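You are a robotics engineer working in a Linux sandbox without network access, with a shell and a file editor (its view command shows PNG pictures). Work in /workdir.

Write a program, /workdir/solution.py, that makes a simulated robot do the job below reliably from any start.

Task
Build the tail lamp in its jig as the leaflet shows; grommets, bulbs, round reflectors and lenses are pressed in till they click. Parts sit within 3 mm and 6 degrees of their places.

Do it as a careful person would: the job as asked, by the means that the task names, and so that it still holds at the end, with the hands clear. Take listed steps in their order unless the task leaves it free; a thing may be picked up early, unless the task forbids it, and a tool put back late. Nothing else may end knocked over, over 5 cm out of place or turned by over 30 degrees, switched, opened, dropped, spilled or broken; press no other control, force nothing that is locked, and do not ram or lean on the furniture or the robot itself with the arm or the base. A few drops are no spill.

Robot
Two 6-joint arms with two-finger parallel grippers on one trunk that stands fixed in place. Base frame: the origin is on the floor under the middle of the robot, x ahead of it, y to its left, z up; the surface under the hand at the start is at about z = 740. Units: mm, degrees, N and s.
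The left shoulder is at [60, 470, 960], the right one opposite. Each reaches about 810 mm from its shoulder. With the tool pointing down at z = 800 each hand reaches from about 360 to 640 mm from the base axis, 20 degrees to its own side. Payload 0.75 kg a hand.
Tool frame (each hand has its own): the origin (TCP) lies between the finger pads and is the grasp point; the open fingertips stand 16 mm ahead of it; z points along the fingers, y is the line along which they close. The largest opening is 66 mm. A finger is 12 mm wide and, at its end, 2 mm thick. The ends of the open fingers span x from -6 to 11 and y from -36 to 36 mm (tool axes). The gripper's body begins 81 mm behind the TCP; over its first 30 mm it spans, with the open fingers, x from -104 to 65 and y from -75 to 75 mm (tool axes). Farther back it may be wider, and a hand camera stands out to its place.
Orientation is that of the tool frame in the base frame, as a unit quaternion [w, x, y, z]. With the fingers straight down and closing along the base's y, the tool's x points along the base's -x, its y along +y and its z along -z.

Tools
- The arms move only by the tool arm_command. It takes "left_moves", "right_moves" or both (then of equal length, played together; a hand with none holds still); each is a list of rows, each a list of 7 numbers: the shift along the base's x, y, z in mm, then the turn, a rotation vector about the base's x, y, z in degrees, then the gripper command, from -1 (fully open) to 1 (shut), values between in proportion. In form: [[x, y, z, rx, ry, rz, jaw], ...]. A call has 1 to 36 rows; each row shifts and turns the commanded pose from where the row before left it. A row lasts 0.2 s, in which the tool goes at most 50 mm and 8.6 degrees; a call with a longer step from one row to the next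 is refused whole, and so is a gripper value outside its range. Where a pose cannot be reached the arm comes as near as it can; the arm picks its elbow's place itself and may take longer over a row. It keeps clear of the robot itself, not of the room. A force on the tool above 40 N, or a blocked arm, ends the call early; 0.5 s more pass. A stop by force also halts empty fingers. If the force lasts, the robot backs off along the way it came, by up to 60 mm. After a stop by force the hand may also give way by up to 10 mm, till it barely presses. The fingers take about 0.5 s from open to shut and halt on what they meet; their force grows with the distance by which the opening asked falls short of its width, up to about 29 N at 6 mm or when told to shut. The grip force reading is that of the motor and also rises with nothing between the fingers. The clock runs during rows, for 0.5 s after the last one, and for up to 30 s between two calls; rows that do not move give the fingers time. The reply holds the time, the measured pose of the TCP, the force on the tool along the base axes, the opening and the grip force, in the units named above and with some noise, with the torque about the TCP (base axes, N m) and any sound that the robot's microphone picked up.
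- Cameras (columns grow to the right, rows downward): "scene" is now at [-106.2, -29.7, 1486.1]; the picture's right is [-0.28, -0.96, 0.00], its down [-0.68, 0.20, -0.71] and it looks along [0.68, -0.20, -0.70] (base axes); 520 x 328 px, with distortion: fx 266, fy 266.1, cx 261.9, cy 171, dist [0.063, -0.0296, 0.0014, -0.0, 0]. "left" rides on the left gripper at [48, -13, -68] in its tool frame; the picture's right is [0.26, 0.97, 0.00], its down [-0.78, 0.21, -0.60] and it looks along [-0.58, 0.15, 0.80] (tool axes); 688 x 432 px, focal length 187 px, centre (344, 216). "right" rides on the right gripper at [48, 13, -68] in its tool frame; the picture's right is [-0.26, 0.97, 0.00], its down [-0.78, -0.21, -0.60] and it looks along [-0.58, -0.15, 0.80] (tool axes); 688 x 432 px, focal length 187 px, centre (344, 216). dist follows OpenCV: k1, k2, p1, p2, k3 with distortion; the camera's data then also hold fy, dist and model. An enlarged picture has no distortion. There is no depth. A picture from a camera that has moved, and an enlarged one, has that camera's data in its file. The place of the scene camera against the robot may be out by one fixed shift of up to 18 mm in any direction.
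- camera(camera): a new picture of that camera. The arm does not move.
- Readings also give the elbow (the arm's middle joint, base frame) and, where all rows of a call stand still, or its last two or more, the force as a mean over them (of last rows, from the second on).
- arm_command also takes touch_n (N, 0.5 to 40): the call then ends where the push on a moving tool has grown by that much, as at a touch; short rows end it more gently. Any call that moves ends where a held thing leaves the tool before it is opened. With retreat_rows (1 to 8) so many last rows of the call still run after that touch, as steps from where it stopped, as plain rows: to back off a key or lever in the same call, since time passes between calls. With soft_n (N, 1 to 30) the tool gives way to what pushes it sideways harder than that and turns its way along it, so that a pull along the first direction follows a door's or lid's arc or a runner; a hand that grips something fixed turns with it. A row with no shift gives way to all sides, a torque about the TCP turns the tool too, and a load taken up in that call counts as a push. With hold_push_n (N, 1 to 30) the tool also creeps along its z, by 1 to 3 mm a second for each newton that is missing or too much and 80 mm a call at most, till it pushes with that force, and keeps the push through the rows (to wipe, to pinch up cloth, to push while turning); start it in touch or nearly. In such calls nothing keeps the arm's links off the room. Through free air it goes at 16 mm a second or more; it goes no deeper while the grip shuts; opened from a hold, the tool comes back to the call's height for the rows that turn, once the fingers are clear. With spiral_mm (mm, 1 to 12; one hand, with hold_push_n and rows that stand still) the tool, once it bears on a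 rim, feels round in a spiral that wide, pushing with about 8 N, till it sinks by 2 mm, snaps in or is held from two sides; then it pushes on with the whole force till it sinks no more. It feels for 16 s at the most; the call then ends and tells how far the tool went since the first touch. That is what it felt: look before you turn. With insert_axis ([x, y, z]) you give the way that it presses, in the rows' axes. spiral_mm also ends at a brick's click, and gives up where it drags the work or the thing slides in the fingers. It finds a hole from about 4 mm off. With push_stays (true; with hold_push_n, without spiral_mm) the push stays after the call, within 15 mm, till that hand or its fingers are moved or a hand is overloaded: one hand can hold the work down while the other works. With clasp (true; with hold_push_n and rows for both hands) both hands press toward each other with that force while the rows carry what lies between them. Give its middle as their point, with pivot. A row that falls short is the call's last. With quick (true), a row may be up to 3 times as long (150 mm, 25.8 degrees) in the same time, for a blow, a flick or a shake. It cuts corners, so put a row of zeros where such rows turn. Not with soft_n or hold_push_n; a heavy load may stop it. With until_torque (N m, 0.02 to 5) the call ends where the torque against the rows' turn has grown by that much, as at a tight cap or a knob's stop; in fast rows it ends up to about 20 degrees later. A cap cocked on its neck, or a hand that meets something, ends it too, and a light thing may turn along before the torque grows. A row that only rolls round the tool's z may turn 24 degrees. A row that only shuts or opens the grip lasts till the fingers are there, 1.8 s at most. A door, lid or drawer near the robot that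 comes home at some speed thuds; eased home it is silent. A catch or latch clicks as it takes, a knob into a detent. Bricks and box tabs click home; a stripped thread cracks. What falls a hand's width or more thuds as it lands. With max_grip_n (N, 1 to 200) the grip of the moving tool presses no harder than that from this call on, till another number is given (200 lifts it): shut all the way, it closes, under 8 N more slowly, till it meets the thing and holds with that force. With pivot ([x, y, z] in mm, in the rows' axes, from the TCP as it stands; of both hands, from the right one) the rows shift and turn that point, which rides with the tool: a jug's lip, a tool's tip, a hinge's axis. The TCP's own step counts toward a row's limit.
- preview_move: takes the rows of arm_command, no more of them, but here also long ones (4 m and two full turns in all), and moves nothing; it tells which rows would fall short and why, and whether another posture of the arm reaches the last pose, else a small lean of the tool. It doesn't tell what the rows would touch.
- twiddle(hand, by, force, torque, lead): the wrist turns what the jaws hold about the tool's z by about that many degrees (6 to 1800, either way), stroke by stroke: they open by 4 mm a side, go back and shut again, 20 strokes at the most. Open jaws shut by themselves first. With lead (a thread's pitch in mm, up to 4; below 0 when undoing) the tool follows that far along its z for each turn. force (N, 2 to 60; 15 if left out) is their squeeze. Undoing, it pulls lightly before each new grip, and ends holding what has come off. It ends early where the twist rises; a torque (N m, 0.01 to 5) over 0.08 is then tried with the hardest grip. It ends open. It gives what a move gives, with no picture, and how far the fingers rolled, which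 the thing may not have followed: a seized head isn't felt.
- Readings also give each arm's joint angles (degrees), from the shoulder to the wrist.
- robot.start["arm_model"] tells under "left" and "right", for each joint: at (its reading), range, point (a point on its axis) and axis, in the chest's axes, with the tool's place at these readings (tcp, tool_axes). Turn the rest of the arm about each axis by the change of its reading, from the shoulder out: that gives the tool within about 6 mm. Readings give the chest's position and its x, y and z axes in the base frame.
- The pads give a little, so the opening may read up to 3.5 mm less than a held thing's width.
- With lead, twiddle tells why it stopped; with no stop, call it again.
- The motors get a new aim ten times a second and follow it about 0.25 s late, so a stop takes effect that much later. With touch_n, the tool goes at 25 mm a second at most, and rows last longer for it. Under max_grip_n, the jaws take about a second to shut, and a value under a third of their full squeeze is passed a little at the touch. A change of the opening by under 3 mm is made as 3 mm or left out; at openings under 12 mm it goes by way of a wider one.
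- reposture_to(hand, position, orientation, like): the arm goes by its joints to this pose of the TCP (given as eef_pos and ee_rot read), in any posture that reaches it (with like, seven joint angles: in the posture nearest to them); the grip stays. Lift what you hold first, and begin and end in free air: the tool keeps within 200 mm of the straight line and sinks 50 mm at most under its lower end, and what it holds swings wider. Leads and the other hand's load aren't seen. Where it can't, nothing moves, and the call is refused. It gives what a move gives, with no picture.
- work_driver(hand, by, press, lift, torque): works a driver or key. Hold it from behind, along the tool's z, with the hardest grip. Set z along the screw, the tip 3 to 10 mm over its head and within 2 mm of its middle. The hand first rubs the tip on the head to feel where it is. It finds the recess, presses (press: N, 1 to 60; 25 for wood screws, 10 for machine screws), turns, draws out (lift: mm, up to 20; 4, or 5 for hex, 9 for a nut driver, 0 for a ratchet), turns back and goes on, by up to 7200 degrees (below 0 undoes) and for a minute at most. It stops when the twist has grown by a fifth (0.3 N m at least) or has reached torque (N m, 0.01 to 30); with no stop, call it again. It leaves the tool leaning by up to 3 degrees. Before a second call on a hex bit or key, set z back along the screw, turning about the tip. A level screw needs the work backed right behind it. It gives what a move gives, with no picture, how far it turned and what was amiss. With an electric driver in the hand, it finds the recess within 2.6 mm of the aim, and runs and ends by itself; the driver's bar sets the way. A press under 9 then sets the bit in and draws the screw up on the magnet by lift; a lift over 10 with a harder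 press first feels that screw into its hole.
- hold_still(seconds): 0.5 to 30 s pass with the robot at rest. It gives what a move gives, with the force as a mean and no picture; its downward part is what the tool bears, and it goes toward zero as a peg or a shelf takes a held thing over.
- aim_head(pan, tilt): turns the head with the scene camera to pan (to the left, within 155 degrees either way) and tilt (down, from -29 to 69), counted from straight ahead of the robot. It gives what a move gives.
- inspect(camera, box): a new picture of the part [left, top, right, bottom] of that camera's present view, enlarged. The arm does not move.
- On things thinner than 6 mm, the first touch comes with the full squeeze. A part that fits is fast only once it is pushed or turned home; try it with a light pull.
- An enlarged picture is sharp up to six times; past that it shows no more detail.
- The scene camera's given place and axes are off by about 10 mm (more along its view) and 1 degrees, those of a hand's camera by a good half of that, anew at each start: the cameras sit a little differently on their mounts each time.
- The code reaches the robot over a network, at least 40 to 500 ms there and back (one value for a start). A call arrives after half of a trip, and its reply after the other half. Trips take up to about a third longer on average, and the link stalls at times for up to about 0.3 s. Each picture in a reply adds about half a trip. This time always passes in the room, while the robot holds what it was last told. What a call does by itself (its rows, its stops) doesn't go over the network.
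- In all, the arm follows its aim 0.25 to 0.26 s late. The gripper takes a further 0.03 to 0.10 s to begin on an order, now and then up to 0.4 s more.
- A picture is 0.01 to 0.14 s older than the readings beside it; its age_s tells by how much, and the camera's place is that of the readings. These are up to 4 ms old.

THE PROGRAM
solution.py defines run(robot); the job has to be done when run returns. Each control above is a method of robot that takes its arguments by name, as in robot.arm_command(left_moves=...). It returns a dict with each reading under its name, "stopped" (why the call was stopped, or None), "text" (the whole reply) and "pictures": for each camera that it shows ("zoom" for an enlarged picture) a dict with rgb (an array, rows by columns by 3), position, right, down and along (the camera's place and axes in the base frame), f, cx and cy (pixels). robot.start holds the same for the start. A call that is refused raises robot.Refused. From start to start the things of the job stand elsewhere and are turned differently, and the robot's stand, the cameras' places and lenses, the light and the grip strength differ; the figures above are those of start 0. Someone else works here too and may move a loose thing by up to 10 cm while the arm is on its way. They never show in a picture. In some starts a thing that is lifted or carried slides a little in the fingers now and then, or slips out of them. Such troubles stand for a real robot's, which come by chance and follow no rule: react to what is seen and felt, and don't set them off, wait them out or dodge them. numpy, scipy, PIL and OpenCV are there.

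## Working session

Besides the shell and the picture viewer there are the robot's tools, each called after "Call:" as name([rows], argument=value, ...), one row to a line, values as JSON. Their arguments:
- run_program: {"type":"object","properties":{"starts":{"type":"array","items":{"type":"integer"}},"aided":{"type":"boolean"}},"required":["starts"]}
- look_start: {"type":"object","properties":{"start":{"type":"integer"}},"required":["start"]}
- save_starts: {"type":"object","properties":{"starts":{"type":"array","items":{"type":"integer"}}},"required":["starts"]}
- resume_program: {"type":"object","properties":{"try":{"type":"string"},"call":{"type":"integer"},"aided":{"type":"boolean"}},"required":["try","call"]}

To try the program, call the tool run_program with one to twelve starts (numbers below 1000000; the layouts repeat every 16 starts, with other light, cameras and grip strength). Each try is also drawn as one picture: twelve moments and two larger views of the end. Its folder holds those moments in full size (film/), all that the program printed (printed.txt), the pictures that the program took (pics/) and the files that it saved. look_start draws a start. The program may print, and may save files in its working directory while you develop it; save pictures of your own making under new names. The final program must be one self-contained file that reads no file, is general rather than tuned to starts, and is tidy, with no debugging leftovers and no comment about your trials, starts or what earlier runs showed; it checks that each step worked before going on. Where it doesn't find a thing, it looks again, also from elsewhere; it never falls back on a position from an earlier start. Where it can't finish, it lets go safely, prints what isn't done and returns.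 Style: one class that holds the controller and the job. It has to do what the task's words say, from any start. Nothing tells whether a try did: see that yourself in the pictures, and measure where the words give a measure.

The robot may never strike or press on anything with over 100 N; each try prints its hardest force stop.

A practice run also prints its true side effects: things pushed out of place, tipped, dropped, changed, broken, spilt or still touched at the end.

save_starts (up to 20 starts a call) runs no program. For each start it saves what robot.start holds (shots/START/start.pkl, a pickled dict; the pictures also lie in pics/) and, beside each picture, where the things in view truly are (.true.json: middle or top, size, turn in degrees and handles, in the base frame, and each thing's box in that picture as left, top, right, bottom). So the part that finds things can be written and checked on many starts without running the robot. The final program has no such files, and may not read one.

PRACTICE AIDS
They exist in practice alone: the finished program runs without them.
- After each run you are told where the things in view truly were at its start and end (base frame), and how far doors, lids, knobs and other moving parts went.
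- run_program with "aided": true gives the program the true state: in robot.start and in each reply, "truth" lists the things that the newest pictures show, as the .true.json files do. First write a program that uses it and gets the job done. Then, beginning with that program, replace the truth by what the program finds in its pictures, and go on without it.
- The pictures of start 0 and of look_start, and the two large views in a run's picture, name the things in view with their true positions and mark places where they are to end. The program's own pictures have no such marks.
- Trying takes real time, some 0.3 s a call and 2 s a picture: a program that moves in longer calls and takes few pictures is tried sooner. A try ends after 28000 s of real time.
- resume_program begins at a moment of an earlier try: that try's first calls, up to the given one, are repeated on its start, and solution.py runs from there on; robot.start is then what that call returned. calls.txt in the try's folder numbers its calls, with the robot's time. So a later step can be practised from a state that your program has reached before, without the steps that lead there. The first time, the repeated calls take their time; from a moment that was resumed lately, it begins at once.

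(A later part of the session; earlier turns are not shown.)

```bash
cd /workdir && cat src/a_geo.py src/b_shapes.py
```

```text
"""Builds the tail lamp in its jig.

Things are found by colour in the head camera's view and located by fitting their outlines. One Kalman filter
holds their poses together with the errors of the arms and cameras. A planner picks the hand, the grasp and any
regrasp; every grasp and every fit is checked by feel and by sight. Units are mm, degrees, N and s.
"""
from types import SimpleNamespace as Record

import cv2
import numpy as np
from numpy.linalg import inv, norm
from scipy.spatial.transform import Rotation

# ---------------------------------------------------------------- geometry


def rot(vector):
    return cv2.Rodrigues(np.radians(np.asarray(vector, float)))[0]


def rotvec(R):
    return Rotation.from_matrix(R[..., :3, :3]).as_rotvec(degrees=True)


def pose(position=(0, 0, 0), R=np.eye(3)):
    T = np.eye(4)
    T[:3, :3], T[:3, 3] = R, position
    return T


def shift(x=0, y=0, z=0):
    return pose((x, y, z))


def turn(x=0, y=0, z=0):
    return pose(R=rot((x, y, z)))


def unit(v):
    return v / np.maximum(norm(v, axis=-1, keepdims=True), 1e-9)


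def apply(T, points):
    return np.asarray(points, float) @ T[:3, :3].T + T[:3, 3]


def nudge(T, step):
    return T @ pose(step[:3], rot(step[3:]))


def gap(A, B):
    """The step that nudges pose A onto pose B."""
    D = inv(A) @ B
    return np.r_[D[:3, 3], rotvec(D)]


def adjoint(T):
    """Turns a small step in the axes of T into the same step in the outer axes."""
    A = np.zeros((6, 6))
    A[:3, :3] = A[3:, 3:] = T[:3, :3]
    A[:3, 3:] = np.radians(np.cross(T[:3, 3], T[:3, :3].T).T)
    return A


def lean(T):
    return np.degrees(np.arccos(np.clip(T[..., 2, 2], -1, 1)))


def bearing(v):
    return np.degrees(np.arctan2(v[..., 1], v[..., 0]))


# ---------------------------------------------------------------- the robot

HANDS = 'left', 'right'
SHOULDER = {'left': np.array([60, 470, 960.]), 'right': np.array([60, -470, 960.])}
MOUNT = {'left': pose([48, -13, -68], rot([-31.16, -23.92, 72.4])),
         'right': pose([48, 13, -68], rot([-25.7, -33.45, 100.85]))}
JOINT_AXES = 2, 1, 1, 2, 1, 2
LINKS = (0, 0, 0), (60, 0, 300), (0, 0, 300), (0, 0, 0), (0, 0, 0), (0, 0, 199.8)
STIFFNESS = np.array([0.75, 4.63, 3.96, 0.18, 0.65, 0.18])  # N m per degree
PINCH = np.array([4, 0, 12.])  # where the finger pads bear, in the tool frame
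BENCH = 740


def chain(hand, joints):
    """The tool pose, and the step of the tool (in its own axes) for one degree of each joint."""
    T, screws = pose(SHOULDER[hand]), []
    for axis, angle, link in zip(JOINT_AXES, joints, LINKS):
        screws.append(adjoint(T)[:, 3 + axis])
        T = T @ turn(*np.eye(3)[axis] * angle) @ pose(link)
    return T, adjoint(inv(T)) @ np.transpose(screws)


def forward(hand, joints):
    T = pose(SHOULDER[hand])
    for axis, angle, link in zip(JOINT_AXES, joints, LINKS):
        T = T @ turn(*np.eye(3)[axis] * angle) @ pose(link)
    return T


def inverse(hand, T):
    """Joint angles for one or many tool poses; out of reach the elbow comes out straight."""
    wrist = T[..., :3, 3] - LINKS[5][2] * T[..., :3, 2] - SHOULDER[hand]
    upper, fore, span = norm(LINKS[1]), LINKS[2][2], norm(wrist, axis=-1)
    crook = np.arctan2(LINKS[1][0], LINKS[1][2])
    waist = np.arctan2(wrist[..., 1], wrist[..., 0])
    elbow = np.arccos(np.clip((span ** 2 - upper ** 2 - fore ** 2) / (2 * upper * fore), -1, 1)) + crook
    shoulder = (np.arccos(wrist[..., 2] / span) - crook
                - np.arccos(np.clip((span ** 2 + upper ** 2 - fore ** 2) / (2 * upper * span), -1, 1)))
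    M = Rotation.from_euler('ZY', np.stack([waist, shoulder + elbow], -1)).inv().as_matrix() @ T[..., :3, :3]
    return np.degrees(np.stack([waist, shoulder, elbow, np.arctan2(M[..., 1, 2], M[..., 0, 2]),
                                np.arccos(M[..., 2, 2].clip(-1, 1)), np.arctan2(M[..., 2, 1], -M[..., 2, 0])], -1))


def strain(hand, T):
    """How awkward tool poses are for an arm: about 0 when easy, infinite when out of its range."""
    q = inverse(hand, T)
    room = np.minimum(q - [-120, -60, 29, -115, 14, -165], [120, 67, 150, 115, 118, 165] - q)
    cost = (np.maximum(1 - room / [1, 3, 30, 70, 20, 30], 0) ** 2).sum(-1)
    return np.where((room > 0).all(-1), cost, np.inf)


def torques(hand, joints, force, point=PINCH):
    """Joint torques (N m) that put a force (base axes) on a point of the tool."""
    T, J = chain(hand, joints)
    f = np.asarray(force, float) @ T[:3, :3]
    return (np.degrees(f @ J[:3]) + np.cross(point, f) @ J[3:]) / 1000


# ---------------------------------------------------------------- shapes


def loft(colour, rings):
    """A solid skinned over rings of points."""
    V = np.asarray(rings, float)
    W = np.roll(V, -1, 1)
    quads = np.stack([V[:-1], W[:-1], W[1:], V[1:]], 2).reshape(-1, 4, 3)
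    areas = np.cross(quads[:, 2] - quads[:, 0], quads[:, 3] - quads[:, 1]) / 2
    normals = unit(areas)
    face = np.arange(len(quads)).reshape(len(V) - 1, -1)
    first = 0 if np.allclose(V[0], V[-1]) else 1
    ends = np.concatenate([np.stack([V, W], 2)[first:-1].reshape(-1, 2, 3),
                           np.stack([V[:-1], V[1:]], 2).reshape(-1, 2, 3)])
    sides = np.concatenate([np.stack([face, np.roll(face, 1, 0)], 2)[first:].reshape(-1, 2),
                            np.stack([face, np.roll(face, 1, 1)], 2).reshape(-1, 2)])
    centre = (V.min((0, 1)) + V.max((0, 1))) / 2
    return Record(colour=colour, points=V.reshape(-1, 3), quads=quads, areas=areas, normals=normals, ends=ends,
                  sides=sides, sharp=(normals[sides[:, 0]] * normals[sides[:, 1]]).sum(1) < 0.8,
                  centre=centre, radius=norm(V - centre, axis=2).max())


def lathe(colour, profile, x=0, y=0, facets=32):
    a = np.arange(facets) * 2 * np.pi / facets
    circle = np.c_[np.cos(a), np.sin(a), 0 * a] * (1 + 3.3 / facets ** 2)
    return loft(colour, [circle * r + (x, y, z) for r, z in profile])


def tube(colour, inner, outer, low, high, x=0, y=0):
    return lathe(colour, [(inner, low), (outer, low), (outer, high), (inner, high), (inner, low)], x, y, 24)


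def plate(colour, outline, low, high):
    edge = np.asarray(outline, float)
    hub = edge * 0 + edge.mean(0)
    return loft(colour, [np.c_[ring, np.full(len(edge), z)]
                         for ring, z in ((hub, low), (edge, low), (edge, high), (hub, high))])


def block(colour, a, b, low, high, x=0, y=0):
    return plate(colour, [(x + a, y + b), (x - a, y + b), (x - a, y - b), (x + a, y - b)], low, high)


def rounded(colour, profile, x=0):
    """A solid of rounded rectangles, each given as half length, half width, corner radius and height."""
    a = np.radians([k * 90 + t for k in range(4) for t in (0, 30, 60, 90)])
    sx, sy = np.repeat([1, -1, -1, 1], 4), np.repeat([1, 1, -1, -1], 4)
    return loft(colour, [np.c_[x + sx * (long - r) + r * np.cos(a), sy * (wide - r) + r * np.sin(a), np.full(16, z)]
                         for long, wide, r, z in profile])


def finger_shape(opening):
    rings = np.array([[(27, 24, -62), (-29, 24, -62), (-29, 7.7, -62), (27, 7.7, -62)],
                      [(18.04, 21.94, -30), (-17.4, 21.94, -30), (-17.4, 4.51, -30), (18.04, 4.51, -30)],
                      [(8.93, 1.66, 16), (-1.03, 1.66, 15.6), (-1.03, -0.07, 15.6), (8.93, -0.07, 16)],
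                      [(4, 0.8, 15.8)] * 4]) + (0, opening / 2, 0)
    return [loft('dark', (rings[rows] * (1, side, 1))[:, ::side])
            for rows in (slice(1, 4), slice(0, 2)) for side in (1, -1)]


def jig_shape():
    pin = [(0, 8), (4, 8), (4, 24.5), (1.5, 31.5), (0, 31.5)]
    return ([block('brown', 137.3, 80.6, 0, 8, 0, -11), block('white', 118, 26, 8, 20, 0, 4),
             block('white', 50, 16, 8, 20, 0, -60)]
            + [tube('white', 9, 14, 8, 20, x, 48) for x in (-92, 0, 92)]
            + [lathe(None, pin, side * x, y, 12)
               for side in (-1, 1) for x, y in ((46, 38.5), (128.5, 4.5), (94, -59.6))])


def housing_shape():
    solids = [plate('dark', [(124, 34), (-124, 34), (-124, -30), (-58, -82), (58, -82), (124, -30)], 0, 4)]
    solids += [tube('dark', 7.65, 14, 1, 5.1, x, 48) for x in (-92, 0, 92)]
    solids += [tube('dark', 3, 11.9, 4, 12.2, x, -58) for x in (-30, 30)]
    for x in (-92, -27, 27, 92):
        solids += [tube('dark', 0, 14.1, 4, 14, x), tube(None, 0, 11, 14, 21.9, x),
                   block(None, 8, 2.45, 21.9, 21.91, x)]
    wall = (6, 5.8, 4), (0, 3, 4), (0, 3, 23), (3.3, 1.6, 23), (3.3, 1.6, 28), (4.25, 1.6, 30), (6, 5.8, 30), (6, 5.8, 4)
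    return solids + [rounded('dark', [(half - inset, 28.05 - inset, r, z) for inset, r, z in wall], x)
                     for x, half in ((-92, 29.05), (0, 58.05), (92, 29.05))]


def lens_shape(colour, half):
    top = [(half - 5 + 5 * np.cos(a), 23 + 5 * np.cos(a), 3, 31 + 5 * np.sin(a)) for a in np.linspace(0, np.pi / 2, 5)]
    return [rounded(colour, [(0, 0, 0, 0), (half, 28, 3, 0), *top, (0, 0, 0, 36)])]


def bulb_shape(colour):
    dome = [(10 * np.cos(a), 32.3 + 9.7 * np.sin(a)) for a in np.linspace(0, np.pi / 2, 7)]
    return [lathe(colour, [(0, 14), (10, 14), *dome]), tube(None, 0, 9.8, 12, 14), block(None, 7.9, 2.2, 0, 12)]


def tray_shape():
    return [block('wood', 154.2, 139.6, 0, 9), block('white', 5.3, 60, 9, 9.1, -145.5)]


def bulb_tray_shape():
    solids = tray_shape()
    for y in (-108, -36, 36, 108):
        solids += [tube('wood', 0, 9.6, 9, 12.5, 104, y), tube('dark', 0, 10.8, 9, 21.2, 30, y),
                   block(None, 2.3, 8, 21.2, 21.21, 30, y)]
    for y in (-80, 0, 80):
        solids += [tube('dark', 8, 12, 9, 16, -39, y), tube('dark', 4.5, 8.7, 9, 23, -106.5, y)]
    return solids


def kind(shape, symmetry=1, rests=(0,)):
    """symmetry: the number of like turns about z, 0 for a round thing; rests: the tilts at which it lies still."""
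    points = np.concatenate([solid.points for solid in shape])
    centre = (points.min(0) + points.max(0)) / 2
    return Record(shape=shape, colour=shape[0].colour, symmetry=symmetry, points=points, centre=centre,
                  height=points[:, 2].max(), radius=norm(points - centre, axis=1).max(), rests=np.array(rests))


KINDS = {
    'jig': kind(jig_shape()),
    'bulb tray': kind(bulb_tray_shape()),
    'lens tray': kind(tray_shape() + [tube('dark', 3.5, 8, 9, 20, -112, y) for y in (15, 90.5)]),
    'housing': kind(housing_shape()),
    'grommet': kind([lathe('dark', [(5.2, 0), (6, 0), (7.5, 1.4), (7.5, 8.7), (11, 8.7), (11, 15.3), (9.8, 16.5),
                                    (5.2, 16.5), (5.2, 0)])], 0, (0, 65, 90, 180)),
    'collar': kind([lathe('brass', [(3, 0), (3.2, 0), (4.2, 1), (4.2, 14.2), (8.85, 14.2), (8.85, 16), (6.5, 16),
                                    (6.5, 23.8), (3, 23.8), (3, 0)])], 0, (0, 71, 107, 180)),
    'bowl': kind([lathe('chrome', [(11.4, 0), (14, 0), (14, 7), (18.85, 11), (20.9, 16), (21, 20), (21, 26), (19.4, 26),
                                   (19.4, 16.5), (17.5, 12), (11.4, 5.4), (11.4, 0)], facets=40)], 0, (0, 66, 180)),
    'white bulb': kind(bulb_shape('white'), 2, (0, 90)),
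    'amber bulb': kind(bulb_shape('amber'), 2, (0, 90)),
    'reflector': kind([lathe('red', [(0, 8.4), (20, 8.4), (20, 17.8), (0, 17.8)], facets=40),
                       lathe('dark', [(0, 0), (1.8, 0), (3, 2.7), (3, 8.4), (0, 8.4)], facets=16)], 0, (0, 25, 90, 180)),
    'red lens': kind(lens_shape('red', 58), 2),
    'amber lens': kind(lens_shape('amber', 29), 2),
}


# The steps of the leaflet after the housing: each part with its place in the housing's frame.
SEATS = ([('grommet', shift(x, 48, -1)) for x in (-92, 0, 92)]
         + [('collar', shift(x, 48, 1.2)) for x in (-92, 0, 92)]
         + [('bowl', shift(x, 0, 14)) for x in (-92, -27, 27, 92)]
         + [('white bulb', shift(x, 0, 10)) for x in (-27, 27)]
         + [('amber bulb', shift(x, 0, 10)) for x in (-92, 92)]
         + [('reflector', shift(x, -58, 3.8)) for x in (-30, 30)]
         + [('red lens', shift(0, 0, 23))]
         + [('amber lens', shift(x, 0, 23)) for x in (-92, 92)])
NEST = shift(0, 0, 20)  # the housing in the jig's frame
FIXTURES = 'jig', 'bulb tray', 'lens tray'


def attitudes(model):
    """The ways in which a thing may lie, in two lists: the usual and the rest."""
    if model.radius > 40:
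        return [[turn(z=a) for a in range(0, 360 // model.symmetry, 10)]]
    spins = range(0, 180, 15) if model.symmetry else [0]
    tilts = (30, 60, 90) if model.symmetry else (25, 47, 68, 90, 108, 145)
    return [[turn(z=a) for a in spins] + [turn(x=180)] * (180 in model.rests),
            [turn(z=a) @ turn(x=tilt) @ turn(z=spin) for tilt in tilts for a in range(0, 360, 20) for spin in spins[::4]]]


def likelihood(model, W):
    """A bonus for standing upright, and a penalty for a tilt at which the thing could not lie by itself."""
    return 0.05 * (lean(W) < 8) - 0.012 * np.clip(abs(lean(W) - model.rests).min() - 5, 0, 15)


# How each part is handled: its width between the fingers, the height down to which they reach, how far above
# its place it meets the lead-in, and the push (N) that takes it home; those with `clicks` snap in.
HANDLING = {
    'jig': Record(width=52, low=10.5, entry=0, push=0, clicks=False),
    'housing': Record(width=56, low=10, entry=11.5, push=6, clicks=False),
    'grommet': Record(width=22, low=11.5, entry=6.2, push=26, clicks=True),
    'collar': Record(width=13.2, low=17.5, entry=14.3, push=10, clicks=False),
    'bowl': Record(width=42, low=18.5, entry=8, push=6, clicks=False),
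    'white bulb': Record(width=20, low=26, entry=12, push=22, clicks=True),
    'amber bulb': Record(width=20, low=26, entry=12, push=22, clicks=True),
    'reflector': Record(width=40, low=10, entry=8.4, push=24, clicks=True),
    'red lens': Record(width=56, low=20, entry=7, push=26, clicks=True),
    'amber lens': Record(width=56, low=20, entry=7, push=26, clicks=True),
}


def grasps(name):
    """Tool poses in a part's frame: round its axis, and tilted about the line on which the fingers close."""
    model, low, poses = KINDS[name], HANDLING[name].low, []
    for azimuth in range(0, 360, 180 if model.radius > 40 else 10):
        for tilt in np.arange(-180, 180, 7.5):
            a = np.radians(tilt)
            height = min(low + 4 * max(np.cos(a), 0) + 5 * abs(np.sin(a)), model.height - 1) if abs(tilt) < 70 else low + 3
            poses.append(shift(z=height) @ turn(z=azimuth) @ turn(y=180 - tilt) @ pose(-PINCH))
    return np.array(poses)


def likenesses(model):
    """The turns that leave a thing looking the same."""
    return np.array([turn(z=a) for a in range(0, 360, 360 // (model.symmetry or 36))])


def hand_points(opening):
    """Points on the fingers, and on the gripper's body and camera, in the tool frame."""
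    fingers = []
    for z in (16, 13, 9, 4, -2, -10, -20, -30, -45, -62):
        left, right, inner, outer = (np.interp(z, [-62, -30, 16], edge) for edge in
                                     ((-29, -17.4, -1), (27, 18, 9), (7.7, 4.5, 0), (24, 22, 1.7)))
        fingers += [(x, side * (opening / 2 + y), z) for x in np.linspace(left, right, 3 if z > 0 else 5)
                    for y in (inner, outer) for side in (-1, 1)]
    body = [np.mgrid[-104:65:15j, -75:75:13j, -81:-80], np.mgrid[36:62:3j, -36:36:7j, -60:-59]]
    return np.array(fingers), np.hstack([part.reshape(3, -1) for part in body]).T
```

```bash
cd /workdir && cat src/c_vis.py
```

```text
# ---------------------------------------------------------------- outlines in pictures
# Poses here are in the camera's frame. `blockers` are (shape, pose) pairs that may hide a thing, and
# `around` gives them for any pose of that thing.


def project(view, points):
    return view.f * points[..., :2] / np.maximum(points[..., 2:], 1) + view.centre


def hidden(points, blockers):
    """Which of the points lie behind a solid."""
    out, distance = np.zeros(len(points), bool), norm(points, axis=1)
    for shape, T in blockers:
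        eye, rays = inv(T)[:3, 3], unit(points) @ T[:3, :3]
        centres = np.array([solid.centre for solid in shape]) - eye
        grazed = (centres ** 2).sum(1) - (rays @ centres.T) ** 2 < [solid.radius ** 2 for solid in shape]
        for k in np.flatnonzero(grazed.any(0)):
            solid, near = shape[k], np.flatnonzero(grazed[:, k] & ~out)
            height = ((solid.quads[:, 0] - eye) * solid.normals).sum(1)
            front = height < 0
            if len(near) and front.any():
                Q = solid.quads[front] - eye
                fans = np.cross(Q, np.roll(Q, -1, 1)).transpose(1, 2, 0)
                i, j = np.nonzero((rays[near] @ fans <= 1e-6).all(0))
                depth = height[front][j] / np.minimum((rays[near[i]] * solid.normals[front][j]).sum(1), -1e-9)
                out[near[i[depth < distance[near[i]] - 0.8]]] = True
    return out


def visible(view, points, blockers):
    """Indices of the points that show in the picture."""
    uv = project(view, points)
    inside = np.flatnonzero((points[:, 2] > 15) & (uv > 3).all(1) & (uv < view.size - 4).all(1))
    return inside[~hidden(points[inside], blockers)]


def outline(view, shape, T, blockers=(), step=6):
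    """Points and directions (in the thing's frame) along its visible edges, and their spacing in pixels."""
    eye, ends = inv(T)[:3, 3], []
    for solid in shape:
        facing = (((eye - solid.quads[:, 0]) * solid.normals).sum(1) > 0)[solid.sides]
        ends.append(solid.ends[(facing[:, 0] != facing[:, 1]) | (facing[:, 0] & solid.sharp)])
    ends = np.concatenate(ends)
    E = apply(T, ends)
    length = norm(unit(E[:, 0]) - unit(E[:, 1]), axis=1) * view.f + 1e-6
    total = np.cumsum(length)
    step = min(step, total[-1] / 200)
    at = np.arange(step / 2, total[-1], step)
    i = np.searchsorted(total, at)
    t, d = 1 - (total[i] - at) / length[i], norm(E[i], axis=2)
    t = t * d[:, 0] / (t * d[:, 0] + (1 - t) * d[:, 1])
    along = ends[i, 1] - ends[i, 0]
    points = ends[i, 0] + t[:, None] * along
    seen = visible(view, apply(T, points), [*blockers, (shape, T)])
    return points[seen], unit(along[seen]), step


def edge_normals(view, T, points, along):
    uv = project(view, apply(T, points))
    tangent = unit(project(view, apply(T, points + 0.1 * along)) - uv)
    return uv, np.c_[-tangent[:, 1], tangent[:, 0]]


def edge_motion(view, T, points, normals):
    """Pixels that each point moves along its normal for a small step of the thing."""
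    C = apply(T, points)
    g = view.f / C[:, 2:] * np.c_[normals, -(normals * C[:, :2]).sum(1) / C[:, 2]] @ T[:3, :3]
    return np.c_[g, np.radians(np.cross(points, g))]


def make_view(camera, rgb, f, cx, cy):
    """A picture with its gradients and, for twelve edge directions, the distance to the nearest such edge."""
    image = cv2.GaussianBlur(np.log(rgb.astype('f4') + 25), (0, 0), 0.9)
    gx, gy = cv2.Sobel(image, -1, 1, 0) / 8, cv2.Sobel(image, -1, 0, 1) / 8
    xx, yy, xy = (gx * gx).sum(2), (gy * gy).sum(2), (gx * gy).sum(2)
    angle, size = 0.5 * np.arctan2(2 * xy, xx - yy), np.sqrt(xx + yy) * 1e4
    edges = cv2.Canny((size * np.cos(angle)).astype('i2'), (size * np.sin(angle)).astype('i2'), 300, 600,
                      L2gradient=True) > 0
    layers = [~(edges & (np.abs(np.cos(angle - k * np.pi / 12)) > 0.96)) for k in range(12)]
    distances = [cv2.distanceTransform(layer.astype('u1'), cv2.DIST_L2, 3).clip(0, 255).round().astype('u1')
                 for layer in layers]
    return Record(camera=camera, rgb=rgb, f=f, centre=np.array([cx, cy]) - 0.5, size=np.array(rgb.shape[1::-1]),
                  gradients=(gx, gy), distances=np.array(distances))


def nearest_edges(view, uv, normals, reach):
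    """For each outline point the offset to the best picture edge along its normal, and how clean that edge is."""
    s = np.arange(-reach - 1, reach + 1.1, 0.5)
    at = (uv[:, None] + s[:, None] * normals[:, None]).astype('f4')
    aside = np.c_[normals[:, 1], -normals[:, 0]].astype('f4')[:, None]
    gx, gy = (sum(cv2.remap(g, at + k * aside, None, cv2.INTER_CUBIC) for k in (-1.5, 0, 1.5)) / 3
              for g in view.gradients)
    a, b = normals[:, 0, None, None], normals[:, 1, None, None]
    across, along = norm(gx * a + gy * b, axis=2), norm(gx * b - gy * a, axis=2)
    middle = across[:, 1:-1]
    clean = np.maximum(middle - 1.5 * along[:, 1:-1], 0)
    good = clean ** 2 / (clean ** 2 + 0.022 ** 2) * (middle >= across[:, :-2]) * (middle > across[:, 2:])
    k = (good * clean ** 0.3 * np.exp(-1.5 * (s[1:-1] / reach) ** 2)).argmax(1)
    i = np.arange(len(k))
    before, peak, after = across[i, k], across[i, k + 1], across[i, k + 2]
    fine = 0.25 * (after - before) / np.maximum(2 * peak - before - after, 1e-6)
    return s[k + 1] + fine.clip(-0.25, 0.25), good[i, k]


def search(view, shape, T, around, spread, count=5000):
    """The three poses within about `spread` (a covariance's root) of T whose outline lies best on picture edges."""
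    points, along, _ = outline(view, shape, T, around(T))
    if len(points) < 8:
        return [T]
    pick = np.linspace(0, len(points) - 1, min(len(points), 110)).astype(int)
    points = points[pick]
    uv, normals = edge_normals(view, T, points, along[pick])
    width, height = view.size
    layer = np.round(bearing(normals) / 15).astype(int) % 12 * height * width
    Ju, Jv = (edge_motion(view, T, points, normals * 0 + axis) @ spread for axis in np.eye(2))
    metric = (Ju.T @ Ju + Jv.T @ Jv) / len(points)
    random = np.random.default_rng(0)
    Z = random.standard_normal((count, 6)) * np.linspace(0, 1.5, count)[:, None] ** 0.3
    for blur, keep in zip(np.geomspace(max(np.sqrt(np.trace(metric)) / 5, 2.5), 1.5, 5), (40, 20, 12, 8, 3)):
        u, v = uv[:, 0] + 0.5 + Z @ Ju.T, uv[:, 1] + 0.5 + Z @ Jv.T
        d = view.distances.ravel()[layer + v.clip(0, height - 1).astype(int) * width + u.clip(0, width - 1).astype(int)]
        Z = Z[np.argsort(0.004 * (Z ** 2).sum(1) - (1 / (1 + (d / blur) ** 2)).mean(1))[:1000]]
        best = []
        while len(Z) and len(best) < keep:
            best.append(Z[0])
            Z = Z[((Z - Z[0]) @ metric * (Z - Z[0])).sum(1) > (1.5 * blur) ** 2]
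        jitter = np.linalg.cholesky(inv(metric / (0.6 * blur) ** 2 + 4 * np.eye(6)))
        Z = np.repeat(best, count // 2 // len(best), 0)
        Z = np.vstack([best, Z + random.standard_normal(Z.shape) @ jitter.T])
    return [nudge(T, spread @ z) for z in best]


def refine(view, model, T, around, spread):
    """Draws an outline onto the picture's edges; gives the pose, the share that matches and the information won."""
    start, prior = T, inv(spread @ spread.T)
    free = np.array([1, 1, 1, 1, 1, model.symmetry > 0])
    for reach in (5, 3.5, 2.5, 2):
        points, along, spacing = outline(view, model.shape, T, around(T))
        if len(points) < 12:
            return Record(T=start, score=0, length=0, information=np.zeros((6, 6)))
        uv, normals = edge_normals(view, T, points, along)
        offset, good = nearest_edges(view, uv, normals, reach)
        J, back, step = edge_motion(view, T, points, normals) * free, gap(T, start), np.zeros(6)
        for scale in reach * np.array([1, 0.6, 0.4, 0.35]):
            weight = good / (1 + ((offset - J @ step) / scale) ** 2) ** 2 / scale ** 2 / (1 + good.sum() / 15)
            step = np.linalg.solve(J.T * weight @ J + prior, J.T @ (weight * offset) + prior @ back)
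        T = nudge(T, step)
    noise = np.hypot(0.45, 0.09 * view.f / apply(T, points)[:, 2])
    weight = good / (1 + ((offset - J @ step) / (1.5 * noise)) ** 4)
    information = J.T * (weight / noise ** 2) @ J / (1 + weight.sum() / 10)
    doubt = np.r_[points.mean(0) - inv(T)[:3, 3], 0, 0, 0] * 0.15 / norm(points.std(0))  # size tells distance poorly
    information -= np.outer(information @ doubt, information @ doubt) / (1 + doubt @ information @ doubt)
    return Record(T=T, score=weight.sum() / (len(weight) + 5), length=len(weight) * spacing, information=information)


def locate(view, model, T, around, spread):
    fits = [refine(view, model, guess, around, spread) for guess in search(view, model.shape, T, around, spread)]
    return max(fits, key=lambda fit: fit.score - 0.003 * (np.linalg.solve(spread, gap(T, fit.T)) ** 2).sum())


def stitch(tiles):
    """Joins enlarged pictures of one camera, evening out their exposure; gives rgb, f, cx and cy."""
    f, (height, width) = tiles[0]['f'], tiles[0]['rgb'].shape[:2]
    cx, cy = (max(tile[key] for tile in tiles) for key in ('cx', 'cy'))
    size = int(cx - min(tile['cx'] for tile in tiles) + width), int(cy - min(tile['cy'] for tile in tiles) + height)
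    total, weight = np.zeros((*size[::-1], 3), 'f4'), np.zeros((*size[::-1], 1), 'f4')
    feather = np.outer(*[np.minimum(np.arange(n), np.arange(n)[::-1]).clip(0.01, 8) for n in (height, width)])
    for tile in tiles:
        k = f / tile['f']
        M = np.array([[k, 0, cx - 0.5 - k * (tile['cx'] - 0.5)], [0, k, cy - 0.5 - k * (tile['cy'] - 0.5)]])
        image = cv2.warpAffine(tile['rgb'].astype('f4'), M, size, flags=cv2.INTER_CUBIC, borderMode=cv2.BORDER_REPLICATE)
        share = cv2.warpAffine(feather.astype('f4'), M, size)[..., None]
        both = ((share > 1) & (weight > 1))[..., 0]
        if both.any():
            image *= np.median(total[both] / weight[both] / np.maximum(image[both], 1), axis=0)
        total += share * image
        weight += share
    return (total / np.maximum(weight, 1e-6)).clip(0, 255).astype('u1'), f, cx, cy


# ---------------------------------------------------------------- colours

BENCH_GREEN = 116, 149, 127
# Lowest and highest log(red / green), log(blue / green) and log(green), each less that of the green bench.
COLOURS = {
    'bench': ((-0.15, -0.08, -1.2), (0.1, 0.08, 0.4)),
    'wood': ((0.36, -0.21, -0.6), (0.47, -0.07, 0.5)),
    'brown': ((0.62, -0.2, -0.9), (0.84, -0.04, -0.2)),
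    'dark': ((0.16, -0.02, -3), (0.4, 0.26, -0.5)),
    'white': ((0.2, 0.02, 0.2), (0.35, 0.2, 2)),
    'chrome': ((0.14, -0.03, -0.5), (0.35, 0.2, 2)),
    'brass': ((0.28, -1, -0.7), (0.52, -0.27, 0.5)),
    'amber': ((0.53, -3, -0.6), (1, -0.26, 0.6)),
    'red': ((0.88, -0.2, -1.5), (3, 0.3, 0.3)),
}


def colour_maps(rgb):
    """For each colour, how well every pixel matches it (0 to 1)."""
    log = np.log(cv2.GaussianBlur(rgb.astype('f4'), (0, 0), 1) + 8)
    green = log[..., 1] - np.maximum(log[..., 0], log[..., 2] - 0.05) > 0.08
    bench = np.median(log[green], 0) if green.mean() > 0.03 else np.log(np.float32(BENCH_GREEN))
    r, g, b = np.moveaxis(log - bench, 2, 0)
    hue = np.dstack([r - g, b - g, g])
    margin = np.float32([0.05, 0.05, 0.12])
    return {name: (1 - np.maximum(low - hue, hue - high) / margin).min(2).clip(0, 1).astype('f2')
            for name, (low, high) in zip(COLOURS, np.float32(list(COLOURS.values())))}


def sample(image, uv):
    u, v = np.moveaxis(np.round(uv).astype(int), -1, 0)
    return image[v.clip(0, image.shape[0] - 1), u.clip(0, image.shape[1] - 1)]


def skin(view, model, T, blockers):
    """Pixels spread over those visible faces of a thing that have its main colour."""
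    solids = [solid for solid in model.shape if solid.colour == model.colour]
    quads = np.concatenate([solid.quads for solid in solids])
    weight = (np.concatenate([solid.areas for solid in solids]) @ inv(T)[:3, 3]).clip(0)
    random = np.random.default_rng(0)
    mix = random.dirichlet([0.5] * 4, 80)[..., None]
    points = apply(T, (quads[random.choice(len(quads), 80, p=weight / weight.sum())] * mix).sum(1))
    return project(view, points[visible(view, points, [*blockers, (model.shape, T)])])


def silhouette(view, things, grow):
    mask = np.zeros(view.size[::-1], 'u1')
    for shape, T in things:
        for solid in shape:
            hull = cv2.convexHull(project(view, apply(T, solid.points)).round().astype('i4'))
            cv2.fillConvexPoly(mask, hull, 1)
            cv2.polylines(mask, [hull], True, 1, 2 * round(grow) + 1)
    return mask


def disc(radius):
    span = np.arange(-int(radius), int(radius) + 1)
    return (np.hypot(span, span[:, None]) <= radius + 0.3).astype('u1')


def blobs(image, radius, count):
    """Centres of the strongest patches of about that radius."""
    k = max(1, int(radius / 6))
    small = cv2.resize(image.astype('f4'), None, fx=1 / k, fy=1 / k, interpolation=cv2.INTER_AREA)
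    inner, outer = (cv2.GaussianBlur(small, (0, 0), s * radius / k) for s in (0.45, 0.9))
    response, centres = inner - 0.9 * outer, []
    for _ in range(count):
        _, peak, _, at = cv2.minMaxLoc(response)
        if peak < 0.08:
            break
        centres.append((np.array(at) + 0.5) * k - 0.5)
        cv2.circle(response, at, int(1.1 * radius / k), 0, -1)
    return centres


def slide(view, model, T, blockers, colour, reach):
    """Shifts a guess across the picture by up to `reach` pixels to where edges and colour match best."""
    points, along, _ = outline(view, model.shape, T, blockers, 30)
    patch = skin(view, model, T, blockers)
    if len(points) < 12 or len(patch) < 8:
        return 0, T
    uv, normals = edge_normals(view, T, points, along)
    grid = np.mgrid[-1:1:15j, -1:1:15j].reshape(2, -1).T[:, None] * reach
    u, v = np.moveaxis((uv + grid + 0.5).clip(0, view.size - 1).astype(int), -1, 0)
    d = view.distances[np.round(bearing(normals) / 15).astype(int) % 12, v, u]
    score = (1 / (1 + (d / max(2, reach / 7)) ** 2)).mean(1) + 0.5 * sample(colour, patch + grid).mean(1)
    return score.max(), shift(*grid[score.argmax(), 0] * T[2, 3] / view.f) @ T
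```

```bash
cd /workdir && cat src/d_class.py
```

```text
# ---------------------------------------------------------------- the controller and the job

PARK = {'left': [200, 620, 1060], 'right': [250, -560, 1080]}
GRID = np.array([180, -820])  # the corner of the 1 mm maps of the bench
GRID_SIZE = 700, 1500
MARGINS = 0, 1.5, 3, 5
REGRASP = 4  # the cost of putting a part down and taking it anew
FRICTION = np.array([0.28, 0.66, 0.46, 0.15, 0.12, 0.3])  # degrees by which a moving joint trails its aim
DROOP = np.array([0, 1.07, 0.91, 0, -0.23, 0])  # degrees by which the joints hang off their aim at mid reach
SAG = np.array([0.63, 1.43, 0.2, 0.3])  # and how that grows with their levers
WOBBLE = np.array([0.8, 0.8, 0.8, 0.25, 0.25, 0.25])  # what the arm model leaves unexplained


def cells(pitch, z):
    """The points of a map of the bench, at that pitch and height."""
    x, y = np.mgrid[:GRID_SIZE[0]:pitch, :GRID_SIZE[1]:pitch]
    return np.dstack([x + GRID[0], y + GRID[1], 0 * x + z])


class Setback(Exception):
    """A step did not work; it may be tried again after a fresh look."""


class LampBuilder:
    def __init__(self, robot):
        self.robot, self.reply = robot, robot.start
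        self.frames, self.covariance = [], np.zeros((0, 0))
        self.head = self.add_frame([12, 12, 12, 1, 1, 1], aimed=False)
        self.arms = {hand: self.add_arm(hand) for hand in HANDS}
        self.things = [self.add_frame(np.ones(6), name=name, model=KINDS[name], found=False, seat=None)
                       for name in (*FIXTURES, 'housing', *(name for name, _ in SEATS))]
        self.jig, *self.trays, self.housing = self.things[:4]
        self.seats = [Record(name='housing', T=NEST, parent=self.jig, part=None)]
        self.seats += [Record(name=name, T=T, parent=self.housing, part=None) for name, T in SEATS]
        self.grasps = {name: grasps(name) for name in HANDLING}
        self.clicked = False
        self.clutter = np.zeros(GRID_SIZE, 'f4')
        self.bench = np.zeros(GRID_SIZE, 'u1')

    # ------------------------------------------------------------ the filter

    def add_frame(self, spread, parent=None, T=np.eye(4), **traits):
        n = len(self.covariance)
        frame = Record(T=T, parent=parent, at=slice(n, n + len(spread)), J=np.eye(6), errors=None, **traits)
        self.covariance = np.pad(self.covariance, (0, len(spread)))
        self.covariance[frame.at, frame.at] = np.diag(np.square(spread))
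        self.frames.append(frame)
        return frame

    def add_arm(self, hand):
        base = self.add_frame([2, 2, 2.5, 0.1, 0.1, 0.1])
        links = self.add_frame([1, 1, 1.5, 2.5, 2.5, 3, 0.5, 0.5, 0.7, 0.7], base, hand=hand)
        links.errors = np.zeros(10)
        tool = self.add_frame(WOBBLE, links)
        picture = self.reply['pictures'][hand]
        camera = self.add_frame([3.5, 3.5, 4.5, 0.35, 0.35, 0.35], tool, MOUNT[hand], f=picture['f'],
                                size=np.array(picture['rgb'].shape[1::-1]))
        arm = Record(hand=hand, links=links, tool=tool, camera=camera, jaw=self.reply[hand + '_opening'], held=None,
                     parked=False, calibrated=False)
        links.joints = inverse(hand, self.reading(hand))
        arm.aim = forward(hand, self.balance(links.joints))
        self.bend(links)
        return arm

    def reading(self, hand):
        w, x, y, z = self.reply[hand + '_ee_rot']
        return pose(self.reply[hand + '_eef_pos'], Rotation.from_quat([x, y, z, w]).as_matrix())

    @staticmethod
    def error_terms(joints):
        """How an arm's ten errors, an offset for each joint and a sag for four, add to the joint readings."""
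        shoulder, forearm, roll, pitch = np.radians([joints[1] + 11, joints[1] + joints[2], joints[3], joints[4]])
        hand = np.sin(forearm) * np.cos(pitch) + np.cos(forearm) * np.cos(roll) * np.sin(pitch)
        elbow = np.sin(forearm) + 0.25 * hand
        levers = [0, 1.5 * np.sin(shoulder) + elbow - 1.8, elbow - 0.9, -np.sin(forearm) * np.sin(roll) * np.sin(pitch),
                  np.sin(forearm) * np.cos(roll) * np.cos(pitch) + np.cos(forearm) * np.sin(pitch), 0]
        return np.c_[np.eye(6), np.diag(levers)[:, 1:5]]

    def bend(self, links):
        terms = self.error_terms(links.joints)
        links.T, J = chain(links.hand, links.joints + terms @ links.errors)
        links.J = J @ terms

    def follow(self, arm, T):
        """Takes in a new reading of a tool's pose; the unexplained error fades with the distance moved."""
        joints, at = inverse(arm.hand, T), arm.tool.at
        kept = np.exp(-norm((joints - arm.links.joints) / [25, 25, 40, 60, 60, 90]) - 0.02)
        arm.links.joints = joints
        self.bend(arm.links)
        arm.tool.T = nudge(np.eye(4), kept * gap(np.eye(4), arm.tool.T))
        self.covariance[at] *= kept
        self.covariance[:, at] *= kept
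        self.covariance[at, at] += np.diag(WOBBLE ** 2 * (1 - kept ** 2))

    def world(self, frame):
        return self.world(frame.parent) @ frame.T if frame else np.eye(4)

    def middle(self, thing):
        return apply(self.world(thing), thing.model.centre)

    def relative(self, viewer, frame):
        """The pose of a frame as seen from another, and how it changes with the filter's state."""
        W, H = self.world(frame), np.zeros((6, len(self.covariance)))
        for sign, link in ((1, frame), (-1, viewer)):
            while link:
                H[:, link.at] += sign * adjoint(inv(W) @ self.world(link)) @ link.J
                link = link.parent
        return inv(self.world(viewer)) @ W, H

    def fuse(self, viewer, frame, seen, information):
        """Takes in one measurement of a frame's pose as seen from another."""
        values, vectors = np.linalg.eigh(information)
        root, done = (vectors * np.sqrt(values.clip(0))).T, np.zeros(len(self.covariance))
        for _ in range(3):
            T, H = self.relative(viewer, frame)
            H = root @ H
            gain = self.covariance @ H.T @ inv(H @ self.covariance @ H.T + np.eye(6))
            step = gain @ (H @ done - root @ gap(seen, T)) - done
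            done += step
            for link in self.frames:
                if link.errors is None:
                    link.T = nudge(link.T, step[link.at])
                else:
                    link.errors += step[link.at]
                    self.bend(link)
        self.covariance -= gain @ H @ self.covariance
        self.covariance = (self.covariance + self.covariance.T) / 2

    def loosen(self, thing, spread, about=None):
        """Adds doubt to a thing's pose, in the axes of the world pose `about` (else the base's, at its middle)."""
        A = adjoint(inv(self.world(thing)) @ (pose(self.middle(thing)) if about is None else about)) * spread
        self.covariance[thing.at, thing.at] += A @ A.T

    def assume(self, thing, T, spread, parent=None):
        """Forgets a thing's past and takes it to be about there."""
        thing.T, thing.parent, thing.found = T, parent, True
        self.covariance[thing.at] = self.covariance[:, thing.at] = 0
        self.loosen(thing, spread)

    def attach(self, thing, parent):
        """From now on the thing moves with that frame."""
        thing.T, H = self.relative(parent, thing)
        thing.parent = parent
        self.covariance[thing.at] = H @ self.covariance
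        self.covariance[:, thing.at] = self.covariance @ H.T

    # ------------------------------------------------------------ seeing

    @staticmethod
    def camera_pose(picture):
        U, _, V = np.linalg.svd(np.c_[picture['right'], picture['down'], picture['along']])
        return pose(picture['position'], U @ V)

    def known(self, *but):
        return [thing for thing in self.things if thing.found and not any(thing is other for other in but)]

    def surroundings(self, view, thing, T):
        """What may hide a thing that is expected at T, as a function of where in the picture it proves to be."""
        eye, centre = inv(self.world(view.camera)), apply(T, thing.model.centre)
        riding = [(finger_shape(self.reply[arm.hand + '_opening']), inv(arm.camera.T))
                  for arm in self.arms.values() if arm.camera is view.camera]
        standing = []
        for other in self.known(thing):
            U = eye @ self.world(other)
            at = apply(U, other.model.centre)
            if other.parent is view.camera.parent is not None:
                riding.append((other.model.shape, U))
            elif norm(np.cross(at, unit(centre))) < other.model.radius + thing.model.radius + 10:
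                standing.append((other.model.shape[other.name in FIXTURES:], U))
        if view.camera is self.head:
            return lambda _: standing
        return lambda now: riding + [(shape, now @ inv(T) @ U if thing.model.radius > 60 else
                                      pose(apply(now, thing.model.centre) - centre) @ U) for shape, U in standing]

    def sighting(self, view, frame, model, around):
        T, H = self.relative(view.camera, frame)
        spread = np.linalg.cholesky(2 * H @ self.covariance @ H.T + np.diag([0.2] * 3 + [0.05] * 3))
        return locate(view, model, T, around, spread)

    def observe(self, view, thing, least=0.35):
        """Looks for a thing where it is expected, and takes the sighting in if the outline matches."""
        around = self.surroundings(view, thing, self.relative(view.camera, thing)[0])
        fit = self.sighting(view, thing, thing.model, around)
        if fit.score >= least:
            self.fuse(view.camera, thing, fit.T, fit.information)
        return fit.score >= least

    def look(self, arm, point=None, radius=0):
        """A picture from a hand's camera: all of its view, or enlarged round a point."""
        if point is None:
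            picture = self.robot.camera(camera=arm.hand)['pictures'][arm.hand]
        else:
            at, half = apply(inv(self.world(arm.camera)), point), arm.camera.size / 2
            reach = half * np.clip(arm.camera.f * radius * norm(at) / at[2] ** 2 / half[1], 1 / 6, 1)
            centre = (half + arm.camera.f * at[:2] / at[2]).clip(reach, 2 * half - reach)
            box = np.r_[centre - reach, centre + reach].round().astype(int).tolist()
            picture = self.robot.inspect(camera=arm.hand, box=box)['pictures']['zoom']
        self.follow(arm, self.camera_pose(picture) @ inv(MOUNT[arm.hand]))
        return make_view(arm.camera, *(picture[key] for key in ('rgb', 'f', 'cx', 'cy')))

    def floor_at(self, point):
        """The height of the bench, tray, jig or housing under a point."""
        height = BENCH
        for thing in self.known():
            if thing.model.radius > 100 and thing.parent in (None, self.jig):
                W = self.world(thing)
                at = tuple(apply(inv(W), point)[:2])
                for solid in thing.model.shape:
                    if solid.radius > 50 and solid.points[:, 2].max() < 25 and cv2.pointPolygonTest(
                            cv2.convexHull(solid.points[:, :2].astype('f4')), at, True) > -5:
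                        height = max(height, W[2, 3] + solid.points[:, 2].max())
        return height

    def judge(self, view, thing, W, around):
        """Fits a thing's outline near a guessed pose and rates the result by edges, colour and the way it lies."""
        model, eye, fixture = thing.model, self.world(view.camera), thing.name in FIXTURES
        tilt, side = 5 if 1 < lean(W) < 179 else 1, 1 + 0.03 * model.radius
        spread = adjoint(inv(W) @ pose(apply(W, model.centre))) * [side, side, 8 if fixture else 3, tilt, tilt, 5]
        fit = locate(view, model, inv(eye) @ W, around, spread)
        fit.world, fit.tilt, scale = self.grounded(view, thing, eye @ fit.T), tilt, view.f / fit.T[2, 3]
        patch = skin(view, model, fit.T, around(fit.T))
        fit.colour = np.r_[sample(view.colours[model.colour], patch), 0].mean(dtype=float)
        inner, outer = (silhouette(view, [(model.shape, fit.T)], mm * scale) for mm in (1, 5))
        fit.spill = 0 if fixture else np.r_[view.strange[outer > inner], 0].mean()
        fit.merit = ((fit.score - 0.25) * np.sqrt(fit.length / scale / model.radius / 8) + 0.4 * fit.colour
                     - 0.6 * fit.spill + likelihood(model, fit.world) + self.rib_bonus(view, thing, fit.T))
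        return fit

    def grounded(self, view, thing, W):
        """Shifts a pose along the line of sight till the thing stands on what is under it."""
        centre, points = apply(W, thing.model.centre), apply(W, thing.model.points)
        ray = centre - self.world(view.camera)[:3, 3]
        ray, low = ray / ray[2], points[:, 2].min()
        floor = BENCH if thing.name in FIXTURES else self.floor_at(centre + ray * (BENCH + 9 - low))
        return pose(ray * (floor - low)) @ W

    def recognise(self, view, thing, pixel):
        """The best reading of a patch of colour as this thing, lying in any way."""
        model, eye = thing.model, self.world(view.camera)
        sighted = apply(eye, 500 * np.r_[(pixel - view.centre) / view.f, 1])
        best, around = Record(merit=-9), None
        for group in attitudes(model):
            guesses = []
            for R in group:
                heart = apply(R, model.centre if model.radius > 40 else model.shape[0].centre)
                T = inv(eye) @ self.grounded(view, thing, pose(sighted - heart) @ R)
                around, size = around or self.surroundings(view, thing, T), model.radius * view.f / T[2, 3]
                score, T = slide(view, model, T, around(T), view.colours[model.colour], 0.4 * size)
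                guesses.append((score + likelihood(model, R), eye @ T))
            for _, W in sorted(guesses, key=lambda guess: -guess[0])[:5]:
                fit = self.judge(view, thing, self.grounded(view, thing, W), around)
                best = max(best, fit, key=lambda option: option.merit)
            if best.score > 0.7 and best.spill < 0.1 and thing.name != 'reflector':
                break
        return best

    def find_board(self, view, thing):
        """Looks for the jig or a tray: a rectangle of its colour with the bench round it."""
        uv = project(view, apply(inv(self.world(view.camera)), cells(4, BENCH + 9)))
        own, green = (((uv > 0) & (uv < view.size)).all(2) * sample(view.colours[name] * view.workplace, uv).astype('f4')
                      for name in (thing.model.colour, 'bench'))
        near, half = np.moveaxis(np.mgrid[-240:241:4, -240:241:4], 0, 2), np.ptp(thing.model.points[:, :2], axis=0) / 2
        scores, yaws, fits = [], range(0, 180, 3), []
        for yaw in yaws:
            beyond = (abs(near @ rot([0, 0, yaw])[:2, :2]) - half).max(2)
            inside, rim = np.float32(beyond < 0), np.float32(abs(beyond - 8) < 8)
            scores.append(cv2.filter2D(own - 3 * green, -1, inside / inside.sum())
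                          + cv2.filter2D(green - own, -1, rim / rim.sum()))
        best = np.max(scores, axis=0)
        for other in self.known():
            if other.name in FIXTURES:
                best[norm(cells(4, 0)[..., :2] - self.middle(other)[:2], axis=2) < 150] = -9
        for _ in range(2):
            i, j = np.unravel_index(best.argmax(), best.shape)
            for yaw in yaws[np.argmax([score[i, j] for score in scores])] + np.array([0, 180]):
                W = pose(cells(4, BENCH)[i, j]) @ turn(z=yaw) @ shift(*-thing.model.centre[:2])
                around = self.surroundings(view, thing, inv(self.world(view.camera)) @ W)
                fits += [self.judge(view, thing, W, around)] * int(best[i, j] > 0.6)
            cv2.circle(best, (int(j), int(i)), 45, -9, -1)
        if fits:
            thing.fit = fit = max(fits, key=lambda option: option.merit)
            level = shift(*fit.world[:2, 3], BENCH) @ turn(z=bearing(fit.world[:, 0]))
            self.assume(thing, level, [30, 30, 0.2, 0.05, 0.05, 10])
            self.fuse(view.camera, thing, fit.T, fit.information)

    @staticmethod
    def rib_bonus(view, thing, T):
        """An amber lens is nearly square; its ribs run along its y."""
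        if thing.name != 'amber lens':
            return 0
        top = np.mgrid[-14:14:29j, -14:14:29j, 36:37].reshape(3, -1).T
        uv = project(view, apply(T, top))
        slopes = np.stack([sample(g, uv).sum(1) for g in view.gradients], 1)
        across, along = (np.var((slopes * unit(project(view, apply(T, top + axis)) - uv)).sum(1)) for axis in np.eye(3)[:2])
        return 0.15 * (across - along) / (across + along + 1e-12)

    def find(self, view, name):
        """Looks all over the head camera's view for the missing parts of one kind."""
        model, tried = KINDS[name], []
        missing = [thing for thing in self.things if thing.name == name and not thing.found]

        def plausible(fit):
            return fit.score > 0.3 and fit.merit > 0.3 and all(
                norm(apply(fit.world, model.centre) - self.middle(other)) > 0.8 * model.radius
                for other in self.known() if other.model.colour == model.colour)

        while missing:
            colour = view.colours[model.colour] * view.workplace * self.unexplained(view)
            if model.radius < 40:
                bulk = cv2.morphologyEx(cv2.dilate(view.strange, disc(2)), cv2.MORPH_OPEN, np.ones((75, 75), 'u1'))
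                colour *= 1 - bulk
            radius = 0.75 * model.radius * view.f / 930
            for pixel in blobs(colour, radius, len(missing) + (2 if model.radius > 40 else 7)):
                if all(norm(pixel - fit.pixel) > 0.3 * radius for fit in tried):
                    tried.append(self.recognise(view, missing[0], pixel))
                    tried[-1].pixel = pixel
                    if plausible(tried[-1]) and tried[-1].merit > 0.7 and tried[-1].spill < 0.15:
                        break
            fits = [fit for fit in tried if plausible(fit)]
            if not fits:
                return
            thing = missing.pop(0)
            thing.fit = fit = max(fits, key=lambda option: option.merit)
            self.assume(thing, fit.world, [20, 20, 3, 2 * fit.tilt, 2 * fit.tilt, 10])
            self.fuse(view.camera, thing, fit.T, fit.information)

    def unexplained(self, view, *but):
        """The pixels that no known thing covers; those that show neither bench nor board are marked strange."""
        eye = inv(self.world(view.camera))
        free = 1 - silhouette(view, [([solid for solid in thing.model.shape if solid.colour not in ('wood', 'brown')],
                                      eye @ self.world(thing)) for thing in self.known(*but)], 1)
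        view.strange = free * (sum(view.colours[name] for name in ('bench', 'wood', 'brown')) < 0.4)
        return free

    def take_stock(self, view):
        """Finds everything in the head camera's view: first where it was, then anywhere."""
        view.colours = colour_maps(view.rgb)
        green = cv2.morphologyEx((view.colours['bench'] > 0.5).astype('u1'), cv2.MORPH_OPEN, disc(8))
        _, labels, stats, _ = cv2.connectedComponentsWithStats(green)
        view.workplace = np.zeros(green.shape, 'u1')
        cv2.fillConvexPoly(view.workplace, cv2.convexHull(cv2.findNonZero(green * (stats[labels, 4] > 20000))), 1)
        loose = [thing for thing in self.known() if thing.parent is None]
        for thing in loose:
            thing.found = self.observe(view, thing, max(0.35, thing.fit.score - 0.15))
        for thing in (self.jig, *self.trays):
            if not thing.found:
                self.find_board(view, thing)
        for name in ('red lens', 'amber lens', 'housing', 'reflector', 'amber bulb', 'bowl', 'white bulb', 'collar',
                     'grommet'):
            self.find(view, name)
        self.map_clutter(view)

    def map_clutter(self, view):
        """Maps the bench top, and how tall at most the things are that do not belong to the job."""
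        eye = inv(self.world(self.head))
        explained = silhouette(view, [(thing.model.shape, eye @ self.world(thing)) for thing in self.known()], 4)
        strange = cv2.morphologyEx((view.colours['bench'] < 0.5) * (1 - explained), cv2.MORPH_OPEN, disc(4))
        strange = cv2.morphologyEx(strange, cv2.MORPH_CLOSE, disc(6))
        uv = project(view, apply(eye, cells(2, BENCH)))
        seen = ((uv > 15) & (uv < view.size - 15)).all(2)
        bench = seen & (sample(view.workplace, uv) > 0)
        solid, height = seen & (np.cumsum(bench.any(1)) > 0)[:, None], np.zeros(seen.shape, 'f4')
        for z in range(0, 250, 5):
            solid &= sample(strange, project(view, apply(eye, cells(2, BENCH + z)))) > 0
            height[solid] = z
        self.bench, self.clutter = (a.repeat(2, 0).repeat(2, 1) for a in (bench.astype('u1'), height))
```

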